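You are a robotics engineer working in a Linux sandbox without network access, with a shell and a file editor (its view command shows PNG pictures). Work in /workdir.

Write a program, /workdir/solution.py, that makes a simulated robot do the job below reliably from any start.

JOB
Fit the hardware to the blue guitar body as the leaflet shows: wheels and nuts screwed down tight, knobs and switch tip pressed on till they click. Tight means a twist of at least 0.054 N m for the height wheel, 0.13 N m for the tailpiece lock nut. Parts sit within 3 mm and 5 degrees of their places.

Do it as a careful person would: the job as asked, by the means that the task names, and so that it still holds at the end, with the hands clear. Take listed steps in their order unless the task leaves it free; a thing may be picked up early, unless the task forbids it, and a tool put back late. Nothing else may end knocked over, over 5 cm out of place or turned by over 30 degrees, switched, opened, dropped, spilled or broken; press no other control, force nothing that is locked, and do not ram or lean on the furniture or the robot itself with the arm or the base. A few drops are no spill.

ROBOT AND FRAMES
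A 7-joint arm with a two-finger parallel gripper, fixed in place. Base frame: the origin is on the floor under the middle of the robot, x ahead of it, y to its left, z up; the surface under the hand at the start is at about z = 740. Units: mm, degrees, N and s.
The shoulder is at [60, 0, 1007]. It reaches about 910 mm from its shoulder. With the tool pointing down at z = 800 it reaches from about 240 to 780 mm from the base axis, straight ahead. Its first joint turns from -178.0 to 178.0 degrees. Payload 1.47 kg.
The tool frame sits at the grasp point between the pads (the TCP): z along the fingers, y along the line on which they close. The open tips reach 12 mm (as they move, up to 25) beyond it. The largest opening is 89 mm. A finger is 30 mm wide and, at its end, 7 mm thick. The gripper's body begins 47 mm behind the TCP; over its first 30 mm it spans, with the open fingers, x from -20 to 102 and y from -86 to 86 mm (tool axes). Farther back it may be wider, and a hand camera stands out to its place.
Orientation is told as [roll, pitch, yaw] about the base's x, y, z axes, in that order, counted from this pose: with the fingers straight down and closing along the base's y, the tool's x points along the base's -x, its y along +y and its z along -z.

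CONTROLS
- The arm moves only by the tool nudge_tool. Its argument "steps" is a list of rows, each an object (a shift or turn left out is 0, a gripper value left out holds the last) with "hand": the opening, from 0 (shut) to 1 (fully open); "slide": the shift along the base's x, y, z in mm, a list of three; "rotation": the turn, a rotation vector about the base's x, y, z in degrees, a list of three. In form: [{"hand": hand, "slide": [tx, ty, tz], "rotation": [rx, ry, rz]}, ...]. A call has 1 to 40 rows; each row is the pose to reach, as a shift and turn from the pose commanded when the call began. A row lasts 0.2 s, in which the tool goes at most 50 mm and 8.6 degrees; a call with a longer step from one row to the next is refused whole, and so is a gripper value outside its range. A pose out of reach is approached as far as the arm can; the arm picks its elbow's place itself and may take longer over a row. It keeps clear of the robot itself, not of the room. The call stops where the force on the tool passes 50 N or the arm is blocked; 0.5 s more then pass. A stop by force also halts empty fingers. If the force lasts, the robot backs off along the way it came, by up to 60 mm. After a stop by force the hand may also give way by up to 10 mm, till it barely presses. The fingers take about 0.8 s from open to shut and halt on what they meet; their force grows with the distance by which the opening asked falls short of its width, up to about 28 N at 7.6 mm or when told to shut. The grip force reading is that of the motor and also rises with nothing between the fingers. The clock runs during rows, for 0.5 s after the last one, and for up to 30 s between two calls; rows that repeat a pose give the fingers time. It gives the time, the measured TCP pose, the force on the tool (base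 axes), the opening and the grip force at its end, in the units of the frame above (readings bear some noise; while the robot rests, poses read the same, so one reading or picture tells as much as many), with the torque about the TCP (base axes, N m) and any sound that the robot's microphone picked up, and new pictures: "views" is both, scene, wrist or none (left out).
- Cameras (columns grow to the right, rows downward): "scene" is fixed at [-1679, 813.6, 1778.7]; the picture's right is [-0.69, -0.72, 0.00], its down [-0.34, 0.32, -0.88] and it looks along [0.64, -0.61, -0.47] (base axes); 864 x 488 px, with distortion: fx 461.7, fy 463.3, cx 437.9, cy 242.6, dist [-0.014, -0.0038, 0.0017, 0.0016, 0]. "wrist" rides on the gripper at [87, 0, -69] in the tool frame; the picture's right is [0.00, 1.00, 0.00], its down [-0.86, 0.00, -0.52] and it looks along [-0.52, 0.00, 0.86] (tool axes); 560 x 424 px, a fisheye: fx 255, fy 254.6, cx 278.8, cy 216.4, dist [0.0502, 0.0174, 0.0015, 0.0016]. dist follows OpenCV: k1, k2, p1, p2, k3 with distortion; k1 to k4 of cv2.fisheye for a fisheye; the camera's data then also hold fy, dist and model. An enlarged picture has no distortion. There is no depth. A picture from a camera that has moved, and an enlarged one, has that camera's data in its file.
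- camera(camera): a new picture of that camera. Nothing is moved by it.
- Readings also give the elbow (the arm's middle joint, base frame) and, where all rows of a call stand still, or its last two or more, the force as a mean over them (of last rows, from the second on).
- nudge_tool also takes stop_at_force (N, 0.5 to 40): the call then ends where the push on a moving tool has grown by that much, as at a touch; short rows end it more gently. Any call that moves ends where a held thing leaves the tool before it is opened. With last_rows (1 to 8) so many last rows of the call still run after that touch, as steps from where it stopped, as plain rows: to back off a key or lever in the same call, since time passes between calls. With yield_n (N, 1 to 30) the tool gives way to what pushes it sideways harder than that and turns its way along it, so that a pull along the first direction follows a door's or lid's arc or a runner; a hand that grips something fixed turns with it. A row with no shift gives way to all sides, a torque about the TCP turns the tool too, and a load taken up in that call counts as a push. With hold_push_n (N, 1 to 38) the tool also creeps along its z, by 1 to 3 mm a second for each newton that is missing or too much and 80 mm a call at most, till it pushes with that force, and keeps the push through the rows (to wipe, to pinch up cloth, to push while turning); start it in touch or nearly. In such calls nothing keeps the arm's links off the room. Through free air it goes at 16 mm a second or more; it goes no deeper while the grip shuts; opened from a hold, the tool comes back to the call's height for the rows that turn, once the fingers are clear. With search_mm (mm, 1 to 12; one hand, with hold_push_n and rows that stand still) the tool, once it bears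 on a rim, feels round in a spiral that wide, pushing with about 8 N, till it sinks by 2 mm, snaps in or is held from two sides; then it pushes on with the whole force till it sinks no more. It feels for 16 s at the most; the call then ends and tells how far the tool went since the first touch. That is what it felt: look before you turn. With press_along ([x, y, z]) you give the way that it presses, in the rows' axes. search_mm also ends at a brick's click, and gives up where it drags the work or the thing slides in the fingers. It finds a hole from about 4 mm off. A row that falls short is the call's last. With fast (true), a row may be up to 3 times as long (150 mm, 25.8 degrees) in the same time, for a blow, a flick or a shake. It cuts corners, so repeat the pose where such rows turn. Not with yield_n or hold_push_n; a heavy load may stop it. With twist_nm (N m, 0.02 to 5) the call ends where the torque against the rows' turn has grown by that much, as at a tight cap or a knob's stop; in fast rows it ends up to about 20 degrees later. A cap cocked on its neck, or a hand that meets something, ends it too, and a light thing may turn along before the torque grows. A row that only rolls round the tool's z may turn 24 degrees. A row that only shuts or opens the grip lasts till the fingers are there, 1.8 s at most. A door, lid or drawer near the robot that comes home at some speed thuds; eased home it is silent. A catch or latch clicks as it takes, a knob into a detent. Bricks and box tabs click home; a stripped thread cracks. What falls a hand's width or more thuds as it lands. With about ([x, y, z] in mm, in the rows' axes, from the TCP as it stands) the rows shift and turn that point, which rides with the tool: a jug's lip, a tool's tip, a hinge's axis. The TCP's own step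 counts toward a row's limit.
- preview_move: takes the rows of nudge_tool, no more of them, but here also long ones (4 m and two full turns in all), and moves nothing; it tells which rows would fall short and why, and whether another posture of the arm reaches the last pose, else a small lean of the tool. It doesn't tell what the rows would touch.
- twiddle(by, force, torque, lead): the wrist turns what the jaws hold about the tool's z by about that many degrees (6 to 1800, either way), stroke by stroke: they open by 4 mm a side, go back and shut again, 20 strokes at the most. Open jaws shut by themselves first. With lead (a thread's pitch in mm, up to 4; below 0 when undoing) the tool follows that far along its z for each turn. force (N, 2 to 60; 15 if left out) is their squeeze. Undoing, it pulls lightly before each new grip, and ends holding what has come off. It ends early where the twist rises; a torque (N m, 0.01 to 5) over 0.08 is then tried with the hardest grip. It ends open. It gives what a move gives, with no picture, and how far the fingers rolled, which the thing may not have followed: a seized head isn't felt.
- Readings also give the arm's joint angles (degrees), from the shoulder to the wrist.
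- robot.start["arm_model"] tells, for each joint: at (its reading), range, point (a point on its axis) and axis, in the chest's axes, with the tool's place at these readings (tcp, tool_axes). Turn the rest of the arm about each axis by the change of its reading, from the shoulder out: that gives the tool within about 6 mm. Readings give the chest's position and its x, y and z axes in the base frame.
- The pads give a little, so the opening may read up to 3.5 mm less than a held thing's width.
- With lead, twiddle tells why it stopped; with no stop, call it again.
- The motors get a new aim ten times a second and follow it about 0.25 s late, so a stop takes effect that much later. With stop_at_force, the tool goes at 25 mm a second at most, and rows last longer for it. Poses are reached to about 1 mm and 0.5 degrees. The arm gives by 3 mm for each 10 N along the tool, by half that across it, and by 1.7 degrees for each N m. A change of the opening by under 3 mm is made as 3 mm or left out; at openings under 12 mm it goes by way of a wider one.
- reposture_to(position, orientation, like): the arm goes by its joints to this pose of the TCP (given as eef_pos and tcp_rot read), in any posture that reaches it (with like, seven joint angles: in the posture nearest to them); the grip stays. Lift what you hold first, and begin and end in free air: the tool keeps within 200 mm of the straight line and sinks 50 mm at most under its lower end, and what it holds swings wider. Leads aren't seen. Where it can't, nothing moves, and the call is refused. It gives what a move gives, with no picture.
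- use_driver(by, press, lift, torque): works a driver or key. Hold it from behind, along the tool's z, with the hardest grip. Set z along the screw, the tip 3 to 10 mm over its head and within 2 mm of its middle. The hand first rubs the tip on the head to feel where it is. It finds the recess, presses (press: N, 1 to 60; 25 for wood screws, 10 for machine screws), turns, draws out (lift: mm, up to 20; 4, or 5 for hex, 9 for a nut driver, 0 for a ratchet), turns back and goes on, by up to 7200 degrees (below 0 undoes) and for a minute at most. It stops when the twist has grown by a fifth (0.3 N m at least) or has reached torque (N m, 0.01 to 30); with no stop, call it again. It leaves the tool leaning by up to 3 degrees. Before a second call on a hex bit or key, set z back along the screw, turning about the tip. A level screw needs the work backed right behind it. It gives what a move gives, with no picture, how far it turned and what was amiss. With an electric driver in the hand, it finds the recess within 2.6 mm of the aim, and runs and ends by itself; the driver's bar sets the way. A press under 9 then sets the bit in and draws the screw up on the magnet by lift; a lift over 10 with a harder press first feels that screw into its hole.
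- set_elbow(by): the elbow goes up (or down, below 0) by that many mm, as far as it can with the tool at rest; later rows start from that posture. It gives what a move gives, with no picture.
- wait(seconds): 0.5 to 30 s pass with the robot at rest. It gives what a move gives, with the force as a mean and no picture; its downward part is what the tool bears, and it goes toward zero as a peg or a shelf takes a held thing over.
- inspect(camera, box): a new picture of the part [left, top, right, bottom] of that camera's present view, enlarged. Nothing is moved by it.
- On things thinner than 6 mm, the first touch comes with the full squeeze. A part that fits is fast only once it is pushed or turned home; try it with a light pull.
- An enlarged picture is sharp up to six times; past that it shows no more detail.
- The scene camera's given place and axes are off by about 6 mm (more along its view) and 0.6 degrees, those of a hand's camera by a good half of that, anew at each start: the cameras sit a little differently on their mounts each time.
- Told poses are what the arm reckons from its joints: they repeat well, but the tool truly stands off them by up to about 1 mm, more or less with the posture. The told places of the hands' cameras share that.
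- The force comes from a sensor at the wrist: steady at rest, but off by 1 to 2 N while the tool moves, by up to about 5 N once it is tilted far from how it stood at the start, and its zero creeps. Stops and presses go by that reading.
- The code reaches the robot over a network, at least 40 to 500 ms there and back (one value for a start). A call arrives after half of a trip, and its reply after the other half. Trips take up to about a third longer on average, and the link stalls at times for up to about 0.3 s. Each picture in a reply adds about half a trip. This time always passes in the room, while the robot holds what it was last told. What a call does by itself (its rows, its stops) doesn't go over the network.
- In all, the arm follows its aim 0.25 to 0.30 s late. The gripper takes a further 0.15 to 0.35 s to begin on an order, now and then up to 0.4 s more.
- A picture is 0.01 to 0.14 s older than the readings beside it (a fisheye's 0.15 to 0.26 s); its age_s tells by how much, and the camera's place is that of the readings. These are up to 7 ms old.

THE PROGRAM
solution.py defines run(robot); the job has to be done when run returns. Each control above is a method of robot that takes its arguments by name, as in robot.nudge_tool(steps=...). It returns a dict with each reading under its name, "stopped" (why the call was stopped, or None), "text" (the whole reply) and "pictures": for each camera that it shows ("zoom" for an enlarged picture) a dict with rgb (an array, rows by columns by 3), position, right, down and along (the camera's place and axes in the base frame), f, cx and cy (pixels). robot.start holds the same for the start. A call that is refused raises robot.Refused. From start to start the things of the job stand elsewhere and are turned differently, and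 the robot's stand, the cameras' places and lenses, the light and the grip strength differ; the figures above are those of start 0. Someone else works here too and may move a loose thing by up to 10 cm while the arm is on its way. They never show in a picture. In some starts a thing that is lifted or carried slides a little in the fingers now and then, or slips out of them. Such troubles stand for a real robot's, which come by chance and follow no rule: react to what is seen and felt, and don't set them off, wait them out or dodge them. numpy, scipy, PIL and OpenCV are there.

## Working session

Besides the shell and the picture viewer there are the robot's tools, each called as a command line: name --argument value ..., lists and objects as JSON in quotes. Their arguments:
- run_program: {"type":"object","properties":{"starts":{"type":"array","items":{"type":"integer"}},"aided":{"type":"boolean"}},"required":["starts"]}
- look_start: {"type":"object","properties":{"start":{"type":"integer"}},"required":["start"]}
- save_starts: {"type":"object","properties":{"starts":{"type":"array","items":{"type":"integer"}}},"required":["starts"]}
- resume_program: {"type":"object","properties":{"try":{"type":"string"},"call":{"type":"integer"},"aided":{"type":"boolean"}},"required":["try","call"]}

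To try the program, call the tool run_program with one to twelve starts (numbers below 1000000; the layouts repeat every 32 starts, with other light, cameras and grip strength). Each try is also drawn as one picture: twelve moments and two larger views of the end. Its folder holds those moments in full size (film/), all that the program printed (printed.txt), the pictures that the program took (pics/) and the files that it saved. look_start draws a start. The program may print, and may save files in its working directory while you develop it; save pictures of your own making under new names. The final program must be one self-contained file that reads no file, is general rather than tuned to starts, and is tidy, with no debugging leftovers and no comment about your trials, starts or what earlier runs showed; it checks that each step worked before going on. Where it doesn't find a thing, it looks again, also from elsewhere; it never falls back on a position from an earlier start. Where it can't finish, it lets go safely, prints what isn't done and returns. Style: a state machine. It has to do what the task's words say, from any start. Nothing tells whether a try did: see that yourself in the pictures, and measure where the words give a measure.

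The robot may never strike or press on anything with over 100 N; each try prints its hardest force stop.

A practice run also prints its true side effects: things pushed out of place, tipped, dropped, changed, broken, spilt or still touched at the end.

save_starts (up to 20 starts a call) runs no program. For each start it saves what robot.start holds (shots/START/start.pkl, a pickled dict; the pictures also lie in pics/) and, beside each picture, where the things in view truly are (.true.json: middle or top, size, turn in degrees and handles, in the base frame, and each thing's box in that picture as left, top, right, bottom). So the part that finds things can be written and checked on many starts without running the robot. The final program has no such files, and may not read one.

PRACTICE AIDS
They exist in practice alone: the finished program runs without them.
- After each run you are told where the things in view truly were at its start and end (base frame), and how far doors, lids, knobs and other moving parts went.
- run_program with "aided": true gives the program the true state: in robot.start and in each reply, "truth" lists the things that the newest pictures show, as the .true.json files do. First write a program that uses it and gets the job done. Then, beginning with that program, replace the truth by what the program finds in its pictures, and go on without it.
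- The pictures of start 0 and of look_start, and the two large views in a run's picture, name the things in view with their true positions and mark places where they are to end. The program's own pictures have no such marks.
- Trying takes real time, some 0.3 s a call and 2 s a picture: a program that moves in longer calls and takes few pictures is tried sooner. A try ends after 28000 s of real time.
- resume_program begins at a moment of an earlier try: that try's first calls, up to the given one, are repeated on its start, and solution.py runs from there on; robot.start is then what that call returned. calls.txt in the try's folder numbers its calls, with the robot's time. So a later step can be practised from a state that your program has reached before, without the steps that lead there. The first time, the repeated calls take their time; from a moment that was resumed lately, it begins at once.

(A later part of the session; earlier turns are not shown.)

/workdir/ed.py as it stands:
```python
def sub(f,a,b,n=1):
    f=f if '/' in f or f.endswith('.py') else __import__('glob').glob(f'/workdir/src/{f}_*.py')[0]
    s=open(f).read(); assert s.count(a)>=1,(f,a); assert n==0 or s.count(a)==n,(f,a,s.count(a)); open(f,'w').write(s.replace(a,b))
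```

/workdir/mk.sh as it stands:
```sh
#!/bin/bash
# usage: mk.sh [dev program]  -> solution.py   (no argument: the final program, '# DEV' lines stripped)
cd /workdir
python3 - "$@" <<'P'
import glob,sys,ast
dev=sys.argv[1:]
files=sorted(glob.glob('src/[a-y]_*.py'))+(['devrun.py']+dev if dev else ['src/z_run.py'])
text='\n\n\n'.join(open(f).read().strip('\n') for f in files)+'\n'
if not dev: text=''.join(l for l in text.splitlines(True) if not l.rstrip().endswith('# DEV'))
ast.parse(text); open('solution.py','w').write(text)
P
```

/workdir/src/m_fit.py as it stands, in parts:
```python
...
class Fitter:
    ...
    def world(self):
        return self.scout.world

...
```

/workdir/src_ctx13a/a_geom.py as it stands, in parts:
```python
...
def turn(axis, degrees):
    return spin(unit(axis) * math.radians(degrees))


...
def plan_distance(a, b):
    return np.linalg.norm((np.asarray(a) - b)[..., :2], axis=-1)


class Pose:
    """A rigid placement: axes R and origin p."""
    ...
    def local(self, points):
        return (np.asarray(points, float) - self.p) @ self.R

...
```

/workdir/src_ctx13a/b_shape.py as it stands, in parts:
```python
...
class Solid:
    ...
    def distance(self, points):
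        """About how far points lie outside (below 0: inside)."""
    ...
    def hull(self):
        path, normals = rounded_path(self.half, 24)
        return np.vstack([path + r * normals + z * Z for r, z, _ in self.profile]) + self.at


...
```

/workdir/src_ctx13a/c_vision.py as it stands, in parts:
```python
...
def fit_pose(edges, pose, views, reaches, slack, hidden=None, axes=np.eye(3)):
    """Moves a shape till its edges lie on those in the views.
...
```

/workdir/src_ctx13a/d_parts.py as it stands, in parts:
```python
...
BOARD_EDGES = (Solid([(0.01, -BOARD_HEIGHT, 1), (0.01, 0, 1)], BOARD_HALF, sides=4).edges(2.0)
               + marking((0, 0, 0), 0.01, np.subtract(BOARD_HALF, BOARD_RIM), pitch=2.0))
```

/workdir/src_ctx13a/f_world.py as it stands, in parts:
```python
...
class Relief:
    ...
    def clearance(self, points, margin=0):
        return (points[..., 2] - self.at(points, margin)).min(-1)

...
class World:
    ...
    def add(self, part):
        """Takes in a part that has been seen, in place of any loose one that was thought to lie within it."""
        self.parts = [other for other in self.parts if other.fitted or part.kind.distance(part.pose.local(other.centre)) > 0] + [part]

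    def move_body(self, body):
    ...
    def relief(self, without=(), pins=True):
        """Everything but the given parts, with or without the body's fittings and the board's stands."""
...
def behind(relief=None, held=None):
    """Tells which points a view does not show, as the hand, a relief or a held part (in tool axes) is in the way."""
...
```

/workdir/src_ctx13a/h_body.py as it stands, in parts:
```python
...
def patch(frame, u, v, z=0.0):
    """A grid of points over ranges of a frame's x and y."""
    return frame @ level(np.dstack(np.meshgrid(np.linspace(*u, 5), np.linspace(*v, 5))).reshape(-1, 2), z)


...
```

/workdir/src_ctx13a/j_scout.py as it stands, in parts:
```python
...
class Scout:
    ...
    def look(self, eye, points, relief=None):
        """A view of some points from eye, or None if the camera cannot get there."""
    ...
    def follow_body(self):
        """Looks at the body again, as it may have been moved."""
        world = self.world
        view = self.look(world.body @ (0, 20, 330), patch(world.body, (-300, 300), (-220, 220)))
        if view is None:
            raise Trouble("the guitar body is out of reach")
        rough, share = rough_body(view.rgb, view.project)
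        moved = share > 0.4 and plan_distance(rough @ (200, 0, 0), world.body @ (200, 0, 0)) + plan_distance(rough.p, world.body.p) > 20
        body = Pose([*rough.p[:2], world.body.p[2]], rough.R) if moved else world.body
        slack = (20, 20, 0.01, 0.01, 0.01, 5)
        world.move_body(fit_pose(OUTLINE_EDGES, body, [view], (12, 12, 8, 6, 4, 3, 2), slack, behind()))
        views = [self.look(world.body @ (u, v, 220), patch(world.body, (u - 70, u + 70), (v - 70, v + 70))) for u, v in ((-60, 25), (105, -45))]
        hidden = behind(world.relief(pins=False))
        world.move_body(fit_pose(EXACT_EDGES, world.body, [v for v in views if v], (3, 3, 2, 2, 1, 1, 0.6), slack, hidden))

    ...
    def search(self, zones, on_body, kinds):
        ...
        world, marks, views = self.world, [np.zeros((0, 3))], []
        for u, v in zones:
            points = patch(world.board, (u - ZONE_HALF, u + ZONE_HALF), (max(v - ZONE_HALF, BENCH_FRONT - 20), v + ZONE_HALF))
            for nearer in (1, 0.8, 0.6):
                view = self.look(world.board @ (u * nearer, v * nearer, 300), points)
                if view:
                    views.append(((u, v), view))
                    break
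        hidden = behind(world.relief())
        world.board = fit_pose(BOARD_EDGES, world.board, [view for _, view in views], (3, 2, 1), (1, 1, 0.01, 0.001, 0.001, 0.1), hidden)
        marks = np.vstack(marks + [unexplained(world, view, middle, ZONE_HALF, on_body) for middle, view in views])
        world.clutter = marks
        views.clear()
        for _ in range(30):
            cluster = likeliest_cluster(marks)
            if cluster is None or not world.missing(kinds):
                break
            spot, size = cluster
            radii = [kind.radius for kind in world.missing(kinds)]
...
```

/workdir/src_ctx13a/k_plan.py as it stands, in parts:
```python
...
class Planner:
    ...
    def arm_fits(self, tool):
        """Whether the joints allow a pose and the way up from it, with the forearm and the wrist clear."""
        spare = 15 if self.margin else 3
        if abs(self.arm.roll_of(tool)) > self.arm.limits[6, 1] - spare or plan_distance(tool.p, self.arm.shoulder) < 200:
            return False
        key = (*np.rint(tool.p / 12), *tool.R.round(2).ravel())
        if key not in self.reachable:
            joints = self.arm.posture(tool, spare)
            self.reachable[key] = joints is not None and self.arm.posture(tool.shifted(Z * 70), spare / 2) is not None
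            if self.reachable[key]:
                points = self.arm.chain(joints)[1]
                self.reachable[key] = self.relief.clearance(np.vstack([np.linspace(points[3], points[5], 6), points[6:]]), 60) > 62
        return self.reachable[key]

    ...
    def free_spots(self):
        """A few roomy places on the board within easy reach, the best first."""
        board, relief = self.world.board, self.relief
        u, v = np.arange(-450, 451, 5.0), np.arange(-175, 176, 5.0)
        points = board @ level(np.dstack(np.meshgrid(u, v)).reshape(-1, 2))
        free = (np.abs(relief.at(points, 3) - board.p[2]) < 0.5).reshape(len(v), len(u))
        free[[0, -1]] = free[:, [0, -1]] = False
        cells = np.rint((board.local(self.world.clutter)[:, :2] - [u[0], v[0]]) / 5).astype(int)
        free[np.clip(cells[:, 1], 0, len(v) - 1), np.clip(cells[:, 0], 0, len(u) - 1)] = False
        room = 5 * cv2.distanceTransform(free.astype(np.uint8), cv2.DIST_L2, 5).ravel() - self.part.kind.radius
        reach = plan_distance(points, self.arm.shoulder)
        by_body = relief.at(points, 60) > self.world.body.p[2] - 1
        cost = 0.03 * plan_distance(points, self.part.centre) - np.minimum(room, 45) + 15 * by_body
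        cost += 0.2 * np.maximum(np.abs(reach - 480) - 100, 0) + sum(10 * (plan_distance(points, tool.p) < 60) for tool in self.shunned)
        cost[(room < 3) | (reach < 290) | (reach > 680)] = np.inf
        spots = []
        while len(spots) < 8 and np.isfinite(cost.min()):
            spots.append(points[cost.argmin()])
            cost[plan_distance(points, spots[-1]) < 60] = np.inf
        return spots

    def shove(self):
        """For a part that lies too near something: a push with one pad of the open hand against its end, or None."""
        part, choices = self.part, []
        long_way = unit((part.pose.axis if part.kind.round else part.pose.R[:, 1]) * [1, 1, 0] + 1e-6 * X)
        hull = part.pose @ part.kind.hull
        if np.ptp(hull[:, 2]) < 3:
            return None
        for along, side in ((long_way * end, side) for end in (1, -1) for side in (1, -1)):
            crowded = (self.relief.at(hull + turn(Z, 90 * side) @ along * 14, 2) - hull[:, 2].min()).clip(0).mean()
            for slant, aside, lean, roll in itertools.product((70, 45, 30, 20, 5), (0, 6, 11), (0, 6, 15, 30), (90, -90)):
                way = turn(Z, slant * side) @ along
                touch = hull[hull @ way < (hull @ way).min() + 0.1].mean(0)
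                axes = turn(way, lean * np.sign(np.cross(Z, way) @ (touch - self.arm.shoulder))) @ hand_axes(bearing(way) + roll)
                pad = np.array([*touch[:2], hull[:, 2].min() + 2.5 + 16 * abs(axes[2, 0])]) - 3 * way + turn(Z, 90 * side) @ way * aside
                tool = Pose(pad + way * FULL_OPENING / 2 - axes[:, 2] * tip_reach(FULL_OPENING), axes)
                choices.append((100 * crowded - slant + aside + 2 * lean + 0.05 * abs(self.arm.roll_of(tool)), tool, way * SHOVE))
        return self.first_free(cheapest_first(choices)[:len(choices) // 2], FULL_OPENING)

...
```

```bash
cd /workdir; cat > e13.py <<'E'
from ed import sub
sub('j', """        moved = share > 0.4 and plan_distance(rough @ (200, 0, 0), world.body @ (200, 0, 0)) + plan_distance(rough.p, world.body.p) > 20
        body = Pose([*rough.p[:2], world.body.p[2]], rough.R) if moved else world.body
""", """        gap = plan_distance(rough @ (200, 0, 0), world.body @ (200, 0, 0)) + plan_distance(rough.p, world.body.p)
        body = Pose([*rough.p[:2], world.body.p[2]], rough.R) if share > 0.4 and gap > 20 else world.body
""")
sub('j', """        views = [self.look(world.body @ (u, v, 220), patch(world.body, (u - 70, u + 70), (v - 70, v + 70))) for u, v in ((-60, 25), (105, -45))]
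""", """        views = [self.look(world.body @ (u, v, 220), patch(world.body, (u - 70, u + 70), (v - 70, v + 70)))
                 for u, v in ((-60, 25), (105, -45))]
""")
sub('j', """        hidden = behind(world.relief())
        world.board = fit_pose(BOARD_EDGES, world.board, [view for _, view in views], (3, 2, 1), (1, 1, 0.01, 0.001, 0.001, 0.1), hidden)
""", """        hidden, slack = behind(world.relief()), (1, 1, 0.01, 0.001, 0.001, 0.1)
        world.board = fit_pose(BOARD_EDGES, world.board, [view for _, view in views], (3, 2, 1), slack, hidden)
""")
sub('k', """                self.reachable[key] = self.relief.clearance(np.vstack([np.linspace(points[3], points[5], 6), points[6:]]), 60) > 62
""", """                forearm = np.vstack([np.linspace(points[3], points[5], 6), points[6:]])
                self.reachable[key] = self.relief.clearance(forearm, 60) > 62
""")
sub('k', """        cost += 0.2 * np.maximum(np.abs(reach - 480) - 100, 0) + sum(10 * (plan_distance(points, tool.p) < 60) for tool in self.shunned)
""", """        cost += 0.2 * np.maximum(np.abs(reach - 480) - 100, 0)
        cost += sum(10 * (plan_distance(points, tool.p) < 60) for tool in self.shunned)
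""")
sub('k', """                pad = np.array([*touch[:2], hull[:, 2].min() + 2.5 + 16 * abs(axes[2, 0])]) - 3 * way + turn(Z, 90 * side) @ way * aside
""", """                pad = np.array([*touch[:2], hull[:, 2].min() + 2.5 + 16 * abs(axes[2, 0])])
                pad += turn(Z, 90 * side) @ way * aside - 3 * way
""")
sub('f', """        self.parts = [other for other in self.parts if other.fitted or part.kind.distance(part.pose.local(other.centre)) > 0] + [part]
""", """        kept = [other for other in self.parts if other.fitted or part.kind.distance(part.pose.local(other.centre)) > 0]
        self.parts = [*kept, part]
""")
E
python3 e13.py; ./mk.sh; python3 t_names.py | tail -4; cat src/k_plan.py
```

```text
unused ['POST', 'POT', 'STUD', 'block', 'run']
methods unused ['survey', 'next_step', 'plan', 'make_room', 'pick', 'hover', 'insert', 'screw', 'press', 'check', 'recover', 'give_up']
attrs unused set()
long [1682] 2323
# ---------------------------------------------------------------- choosing grasps and places

STANDOFF = 32.0
TWIST = 50.0
SHOVE, TOPPLE = 30.0, 22.0
WIDEST = FULL_OPENING - 2.5

# Where a part's waist may lie on the pads, from the middle of the finger tips: anywhere, the switch tip's, a flat ring's.
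OFFSETS = np.array([(x, 0, -depth) for x in (-17, -14, -13, -11.5, -9, -5, 0, 5, 9, 11.5, 13, 14, 17)
                    for depth in (-14, -6, -2, 0.5, 1.4, 2, 3, 4, 5, 6.5, 8, 11, 14)] + [(-15.1, 0, -2.1), (15.1, 0, -2.1)])
CORNERS = np.array([(x * side, 0, -depth) for side in (1, -1) for x, depth in ((13.0, 4.0), (13.4, 3.6), (13.8, 3.2))])
LOW_CORNER = np.array([-15.6, 0, -2.3])

# A pickup ring's walls: middle, thickness, and how far along them the fingers may sit.
RING_WALLS = [wall for side in (1, -1) for wall in (((0, 40.45 * side), 10.1, (0,)), ((21.25 * side, 0), 3.5, (0, 15, -15)))]


class Grasp(NamedTuple):
    """The tool's pose, the opening on the way in, the part's width, its pose in the shut jaws, and a pose to let it go in.

    direct: the part can go straight to its place.
    """
    tool: Pose
    opening: float
    width: float
    held: Pose
    refuge: Pose
    direct: bool = True


class Push(NamedTuple):
    """The tool's pose, its shift from there, and the opening."""
    tool: Pose
    shift: np.ndarray
    opening: float


def way_in(axes):
    """The steepest way down between the jaws."""
    return unit(axes[:, 1] * axes[2, 1] - Z)


def pinches(part):
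    """Ways to close the jaws on a part: their line, the part's line that comes to lie on it, the width, and a cost."""
    kind, pose = part.kind, part.pose
    if kind.round:
        across = unit(np.cross(Z, pose.axis) + 1e-6 * X)
        lines = [(turn(pose.axis, a) @ across, 2 * kind.half[0], 0) for a in range(0, 360, 15)]
        lines += [(pose.axis * way, kind.height, 25) for way in (1, -1)]
    else:
        lines = [(line * way, width, 0.1 * width + 25 * (width > 80))
                 for line, width in zip(pose.R.T, [*2 * kind.half, kind.height]) for way in (1, -1)]
    ways = [(line, line, width, cost + 45 * abs(line[2])) for line, width, cost in lines if abs(line[2]) < 0.6 and width < WIDEST]
    for _, line, width, cost in list(ways):
        if width < 20 and (not kind.round or abs(line[2]) < 0.1 and abs(pose.axis[2]) < 0.3):
            skewed = [turn(Z, skew) @ unit(line * [1, 1, 0]) for skew in (0, 20, -20, 40, -40)]
            ways += [(jaws, line, width, 0.3 * cost + 12 + 1.2 * angle(jaws, line)) for jaws in skewed if angle(jaws, line) > 3]
    return ways


def ways_down(kind, axes, width):
    """For a part with the given axes in the tool: the directions in the tool that could point down to set it down.

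    Each comes with its cost, which is least if the part then falls the way it is wanted, and with how far
    the hand reaches below the part if that is held at the middle of the finger tips.
    """
    boxes = hand_boxes(width + 6) - Z * tip_reach(width)
    foot = -axes[:, 2]
    leans = [0] if kind is SWITCH_TIP else np.unique(np.minimum(np.arange(0, 61, 6), angle(Z, foot)))
    downs = [turn(np.cross(Z, foot) + 1e-6 * Y, lean) @ Z for lean in leans]
    downs += [] if kind.round else [turn(axes[:, 1], roll) @ foot for roll in range(-90, 91, 10)]
    downs = np.array([down for down in downs if down[2] > 0.49 and abs(down[1]) < 0.35])
    leans = np.degrees(np.arccos(downs[:, 2].clip(0, 1)))
    lowest = np.maximum(downs[:, None] * boxes[:, 0], downs[:, None] * boxes[:, 1]).sum(2)
    lowest[:, 10:] += 10
    overhang = lowest.max(1) + 0.8 - ((kind.hull - Z * kind.waist) @ axes.T @ downs.T).max(0)
    x, y, z = (downs @ axes).T
    tilt = np.degrees(np.arctan2(np.hypot(x, y) if kind.round else np.abs(x), -z))
    tipping = math.degrees(math.atan2(kind.half[0], kind.middle[2])) - (0 if kind.round else 5)
    on_side = 100 + 0.8 * np.abs(tilt - 85) + 250 * (tilt > 168 - tipping)
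    cost = on_side if kind is SWITCH_TIP else np.where(tilt < tipping - (12 if kind.round else 3), tilt ** 2 / 60, on_side)
    cost += 0.2 * leans + (0 if kind.round else 80 * y ** 2 + 200 * (np.abs(y) > 0.3))
    return downs, cost, overhang


def grip_cost(kind, axes, offsets):
    """For a part with the given axes in the tool: holding it near an edge of the pads, or far from its waist, is less sure."""
    flat = not kind.round or abs(axes[1, 2]) > 0.9
    extents = np.r_[np.minimum(0.6 * kind.half, 18) * flat, 0.33 * kind.height]
    steps = np.array(list(itertools.product(np.linspace(-1, 1, 5), repeat=3)))
    x, _, z = (offsets[:, None] + steps * extents @ axes.T).T
    bite = np.minimum(15 - np.abs(x), -z - PAD_SETBACK).max(0)
    overhang = np.maximum(np.abs(offsets[:, 0]) - 8, 0) + np.maximum(offsets[:, 2] + 5, 0)
    return np.where(bite > 1.5, 45 / np.maximum(bite - 0.8, 0.1), np.inf) + overhang + 0.1 * np.abs(offsets[:, 0])


def drop_cost(drop):
    return 2.5 * np.maximum(drop, 0) + 0.3 * np.maximum(drop, 0) ** 2


def cheapest_first(choices):
    """The choices without their leading cost, in its order."""
    return [choice[1:] for choice in sorted(choices, key=lambda choice: choice[0])]


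class Planner:
    """Chooses how to take a part, and how to hold it at its place or to set it down.

    shunned: grasp poses tried before; margin: 1 leaves room round the hand and at the joints' ends, 0 hardly any.
    """

    def __init__(self, arm, eyes, world, part, step, shunned, margin):
        self.arm, self.eyes, self.world, self.part, self.step, self.shunned = arm, eyes, world, part, step, shunned
        self.relief, self.margin = world.relief([part]), margin
        self.reachable = {}

    def arm_fits(self, tool):
        """Whether the joints allow a pose and the way up from it, with the forearm and the wrist clear."""
        spare = 15 if self.margin else 3
        if abs(self.arm.roll_of(tool)) > self.arm.limits[6, 1] - spare or plan_distance(tool.p, self.arm.shoulder) < 200:
            return False
        key = (*np.rint(tool.p / 12), *tool.R.round(2).ravel())
        if key not in self.reachable:
            joints = self.arm.posture(tool, spare)
            self.reachable[key] = joints is not None and self.arm.posture(tool.shifted(Z * 70), spare / 2) is not None
            if self.reachable[key]:
                points = self.arm.chain(joints)[1]
                forearm = np.vstack([np.linspace(points[3], points[5], 6), points[6:]])
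                self.reachable[key] = self.relief.clearance(forearm, 60) > 62
        return self.reachable[key]

    def room_for(self, tool, opening, least=0.5):
        """Whether the hand is clear at a pose and on its way there, and the arm allows it."""
        backs = np.linspace(0, STANDOFF, 5 if abs(tool.R[2, 1]) > 0.05 else 1)
        way = (tool.shifted(-way_in(tool.R) * back) for back in backs)
        return all(hand_clearance(self.relief, pose, opening, self.margin) > least for pose in way) and self.arm_fits(tool)

    def grasp(self, part, axes, line, width, offset):
        """The grasp with the part's waist at an offset from the middle of the finger tips, if there is room for it."""
        waist, least = part.pose @ (Z * part.kind.waist), -1.3 if offset is LOW_CORNER else 0.0 if part.kind in LOW_KINDS else 0.5
        tool = Pose(waist - axes @ (offset + self.eyes.grip_offset + Z * tip_reach(width)), axes)
        pinched = part.pose.turned(swing(line, axes[:, 1]), waist)
        if hand_clearance(self.relief, tool, width, self.margin) < least:
            return None
        if angle(line, axes[:, 1]) > 3 and self.relief.clearance(pinched @ part.kind.edges.point, 2 * self.margin - 2) < -4:
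            return None
        x, y, _ = (tool.local(part.pose @ part.kind.edges.point) - self.eyes.grip_offset).T
        needed = 2 * np.abs(y[np.abs(x) < 24]).max(initial=width / 2)
        for opening in (min(needed + spare, FULL_OPENING) for spare in (9, 5)):
            if needed < WIDEST and self.room_for(tool, opening, least):
                return Grasp(tool, opening, width, tool.inverse() @ pinched, tool)
        return None

    def approaches(self, part, pitches):
        """Tool axes for each way of taking a part, with the part's line and width and a cost."""
        for jaws, line, width, cost in pinches(part):
            for pitch in pitches:
                fingers = turn(jaws, pitch) @ unit(jaws * jaws[2] - Z)
                axes = np.column_stack([np.cross(jaws, fingers), jaws, fingers])
                probe = Pose(part.centre - 20 * fingers, axes)
                if np.linalg.norm(probe.p - 247 * fingers - self.arm.shoulder) < 735:
                    failed = sum(np.linalg.norm(turn_vector(axes @ R.T)) < 25 for R in (tool.R for tool in self.shunned))
                    yield axes, line, width, cost + 0.3 * abs(pitch) + 0.06 * abs(self.arm.roll_of(probe)) + 40 * failed

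    def direct_grasp(self, part=None):
        """A grasp with which the part can go straight to its place, or None.

        The switch tip is taken lying, at a slant; so is the switch ring if it lies flat, as only the pads' corners reach so low.
        """
        part = part or self.part
        kind, choices = part.kind, []
        for axes, line, width, cost in self.approaches(part, (0, 55, -55, 60, -60, 50, -50)):
            lean = angle(axes[:, 2], -part.pose.axis)
            if angle(line, axes[:, 1]) > 0.5 or width > FULL_OPENING - 9:
                continue
            if lean < 0.5 and part.pose.axis[2] > 0.999:
                choices += [(cost + 30 * up + 9 * abs(x), axes, line, width, np.array([x, 0, kind.tips + up - kind.waist]))
                            for up in (0, 0.7, 1.5, 2.9) for x in (0, 5, -5, 9, -9) if kind.tips + up < kind.height - 2.4]
            elif kind is SWITCH_RING and part.pose.axis[2] > 0.999 and axes[2, 0] > 0:
                choices.append((cost + 200 + abs(lean - 55), axes, line, width, LOW_CORNER))
            elif lean < 42 and kind is SWITCH_TIP and abs(line[2]) < 0.1:
                choices += [(cost + abs(lean - 35) + 10 * offset[2], axes, line, width, offset) for offset in CORNERS]
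        for choice in cheapest_first(choices):
            grasp = self.grasp(part, *choice)
            if grasp and self.hold_at(grasp):
                return grasp
        return None

    def hold_at(self, grasp):
        """The part's pose in the body's frame when caught at its place, turned so that the hand has room; or None."""
        step, choices = self.step, []
        for yaw in range(0, 360, 15 if step.kind.round else 180):
            place = Pose((*step.at, step.caught), turn(Z, yaw))
            tool = self.world.body @ place @ grasp.held.inverse()
            choices.append((abs(self.arm.roll_of(tool)) + 0.3 * np.linalg.norm(turn_vector(tool.R @ grasp.tool.R.T)), place, tool))
        for place, tool in cheapest_first(choices):
            sweep = (0, -TWIST / 2, TWIST / 2) if step.kind.round else (0,)
            if all(self.room_for(tool.turned(turn(Z, a), self.world.body @ place.p), grasp.width + 1, -0.5) for a in sweep):
                return place
        return None

    def staging_grasp(self):
        """A grasp with which the part can be set down nearer to upright and within easy reach, or None."""
        part, choices, stageable = self.part, [], {}
        floor = self.relief.at(ball(part.centre, 25)).min()
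        for axes, line, width, cost in self.approaches(part, [*range(-60, 61, 10), -5, 5]):
            held = axes.T @ swing(line, axes[:, 1]) @ part.pose.R
            downs, down_cost, overhang = ways_down(part.kind, held, width)
            costs = (down_cost[:, None] + drop_cost(overhang[:, None] - downs @ OFFSETS.T)).min(0) + grip_cost(part.kind, held, OFFSETS)
            lowest = (part.pose @ (Z * part.kind.waist))[2] - OFFSETS @ axes[2] - np.abs(axes[2, :2]) @ (16, width / 2 + 2)
            choices += [(cost + costs[i], axes, line, width, OFFSETS[i]) for i in np.flatnonzero((costs < np.inf) & (lowest > floor))]
        for choice in cheapest_first(choices):
            grasp = stageable.get(choice[0].tobytes(), True) and self.grasp(part, *choice)
            refuge = grasp and self.staging_pose(grasp)
            if refuge:
                return grasp._replace(refuge=refuge, direct=False)
            if grasp:
                stageable[choice[0].tobytes()] = False
        return None

    def wall_grasp(self):
        """For a pickup ring that is hemmed in: a grasp on one of its walls, to set it down elsewhere; or None."""
        part, choices = self.part, []
        for (x, y), width, slides in RING_WALLS if part.kind is PICKUP_RING else ():
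            line = part.pose.R @ unit((x, y, 0))
            for jaws, slide, up in itertools.product((line, -line), slides, (0.8, 2.2)):
                axes = np.column_stack([np.cross(part.pose.axis, jaws), jaws, -part.pose.axis])
                tool = Pose(part.pose @ (x, y, up) + axes @ (X * slide - Z * tip_reach(width) - self.eyes.grip_offset), axes)
                failed = sum(np.linalg.norm(tool.p - other.p) < 20 for other in self.shunned)
                choices.append((abs(slide) + 10 * (up - width) + 0.1 * abs(self.arm.roll_of(tool)) + 100 * failed, tool, width))
        for tool, width in cheapest_first(choices):
            grasp = Grasp(tool, width + 9, width, tool.inverse() @ part.pose, tool, False)
            refuge = self.room_for(tool, grasp.opening) and self.staging_pose(grasp)
            if refuge:
                return grasp._replace(refuge=refuge)
        return None

    def staging_pose(self, grasp):
        """The tool's pose in which to let the held part go over a free place of the board, or None."""
        kind = self.part.kind
        waist = grasp.held @ (Z * kind.waist)
        downs, cost, overhang = ways_down(kind, grasp.held.R, grasp.width)
        drop = overhang - downs @ (waist - Z * tip_reach(grasp.width))
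        for i in np.argsort(cost + drop_cost(drop))[:2]:
            height = self.world.board.p[2] + max(drop[i], 0) + ((grasp.held @ kind.hull - waist) @ downs[i]).max()
            for spot in self.free_spots:
                tools = [Pose(np.array([*spot[:2], height]) - R @ waist, R)
                         for R in (turn(Z, yaw) @ swing(downs[i], -Z) for yaw in range(0, 360, 20))]
                for tool in sorted(tools, key=lambda tool: abs(self.arm.roll_of(tool))):
                    if self.room_for(tool, grasp.width + 6) and (kind is not SWITCH_TIP or self.takes_tip(tool @ grasp.held)):
                        return tool
        return None

    def takes_tip(self, pose):
        """Whether the switch tip could be taken to its place if it lay about so."""
        lying = Pose([*pose.p[:2], self.world.board.p[2] + TIP_LYING_HEIGHT], swing(pose.axis, pose.axis * [1, 1, 0]) @ pose.R)
        return all(self.direct_grasp(Part(SWITCH_TIP, lying.turned(turn(Z, a), lying.p))) for a in (0, -15, 15))

    def free_spots(self):
        """A few roomy places on the board within easy reach, the best first."""
        board, relief = self.world.board, self.relief
        u, v = np.arange(-450, 451, 5.0), np.arange(-175, 176, 5.0)
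        points = board @ level(np.dstack(np.meshgrid(u, v)).reshape(-1, 2))
        free = (np.abs(relief.at(points, 3) - board.p[2]) < 0.5).reshape(len(v), len(u))
        free[[0, -1]] = free[:, [0, -1]] = False
        cells = np.rint((board.local(self.world.clutter)[:, :2] - [u[0], v[0]]) / 5).astype(int)
        free[np.clip(cells[:, 1], 0, len(v) - 1), np.clip(cells[:, 0], 0, len(u) - 1)] = False
        room = 5 * cv2.distanceTransform(free.astype(np.uint8), cv2.DIST_L2, 5).ravel() - self.part.kind.radius
        reach = plan_distance(points, self.arm.shoulder)
        by_body = relief.at(points, 60) > self.world.body.p[2] - 1
        cost = 0.03 * plan_distance(points, self.part.centre) - np.minimum(room, 45) + 15 * by_body
        cost += 0.2 * np.maximum(np.abs(reach - 480) - 100, 0)
        cost += sum(10 * (plan_distance(points, tool.p) < 60) for tool in self.shunned)
        cost[(room < 3) | (reach < 290) | (reach > 680)] = np.inf
        spots = []
        while len(spots) < 8 and np.isfinite(cost.min()):
            spots.append(points[cost.argmin()])
            cost[plan_distance(points, spots[-1]) < 60] = np.inf
        return spots

    def shove(self):
        """For a part that lies too near something: a push with one pad of the open hand against its end, or None."""
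        part, choices = self.part, []
        long_way = unit((part.pose.axis if part.kind.round else part.pose.R[:, 1]) * [1, 1, 0] + 1e-6 * X)
        hull = part.pose @ part.kind.hull
        if np.ptp(hull[:, 2]) < 3:
            return None
        for along, side in ((long_way * end, side) for end in (1, -1) for side in (1, -1)):
            crowded = (self.relief.at(hull + turn(Z, 90 * side) @ along * 14, 2) - hull[:, 2].min()).clip(0).mean()
            for slant, aside, lean, roll in itertools.product((70, 45, 30, 20, 5), (0, 6, 11), (0, 6, 15, 30), (90, -90)):
                way = turn(Z, slant * side) @ along
                touch = hull[hull @ way < (hull @ way).min() + 0.1].mean(0)
                axes = turn(way, lean * np.sign(np.cross(Z, way) @ (touch - self.arm.shoulder))) @ hand_axes(bearing(way) + roll)
                pad = np.array([*touch[:2], hull[:, 2].min() + 2.5 + 16 * abs(axes[2, 0])])
                pad += turn(Z, 90 * side) @ way * aside - 3 * way
                tool = Pose(pad + way * FULL_OPENING / 2 - axes[:, 2] * tip_reach(FULL_OPENING), axes)
                choices.append((100 * crowded - slant + aside + 2 * lean + 0.05 * abs(self.arm.roll_of(tool)), tool, way * SHOVE))
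        return self.first_free(cheapest_first(choices)[:len(choices) // 2], FULL_OPENING)

    def topple(self):
        """For the tailpiece on its narrow side: a push with the fingers' sides against its top that lays it flat, or None."""
        part, choices = self.part, []
        if part.kind is not TAILPIECE or max(abs(part.pose.axis[2]), abs(part.pose.R[2, 1])) > 0.2:
            return None
        hull = part.pose @ part.kind.hull
        for way, roll in itertools.product((unit(part.pose.axis * [1, 1, 0]) * side for side in (1, -1)), (0, 180)):
            landing = self.relief.at(np.vstack([hull + way * ahead for ahead in (10, 20, 30)]), 3)
            if np.abs(landing - self.world.board.p[2]).max() < 0.5:
                tips = np.array([*part.centre[:2], hull[:, 2].max() - 6.5]) - way * (part.kind.middle[2] + 21)
                tool = Pose(tips + Z * tip_reach(20), hand_axes(bearing(way) + roll))
                choices.append((abs(self.arm.roll_of(tool)), tool, (way + 0.3 * Z) * TOPPLE))
        return self.first_free(cheapest_first(choices), 20)

    def first_free(self, pushes, opening):
        """The first push for which the hand has room, or None."""
        everything = self.world.relief()
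        for tool, shift in pushes:
            free = all(self.room_for(tool.shifted(shift * share), opening) for share in (0, 0.5, 1))
            if free and hand_clearance(everything, tool, opening) > 0.5:
                return Push(tool, shift, opening)
        return None
```

```bash
cd /workdir; ./mk.sh; cp solution.py final_v1.py; cp -r src src_ctx13b; tail -5 solution.py; head -30 solution.py; grep -c DEV solution.py
```

```text
        return State.DONE


def run(robot):
    Fitter(robot).run()
import collections
import contextlib
import enum
import functools
import itertools
import math
from typing import NamedTuple

import cv2
import numpy as np
from scipy.spatial import ConvexHull
from scipy.spatial.transform import Rotation

# ---------------------------------------------------------------- geometry

X, Y, Z = np.eye(3)


def unit(v):
    v = np.asarray(v, float)
    return v / (np.linalg.norm(v, axis=-1, keepdims=True) + 1e-12)


def spin(vector):
    """Rotation matrix of a rotation vector in radians."""
    return cv2.Rodrigues(np.asarray(vector, float))[0]


def turn(axis, degrees):
    return spin(unit(axis) * math.radians(degrees))
0
```

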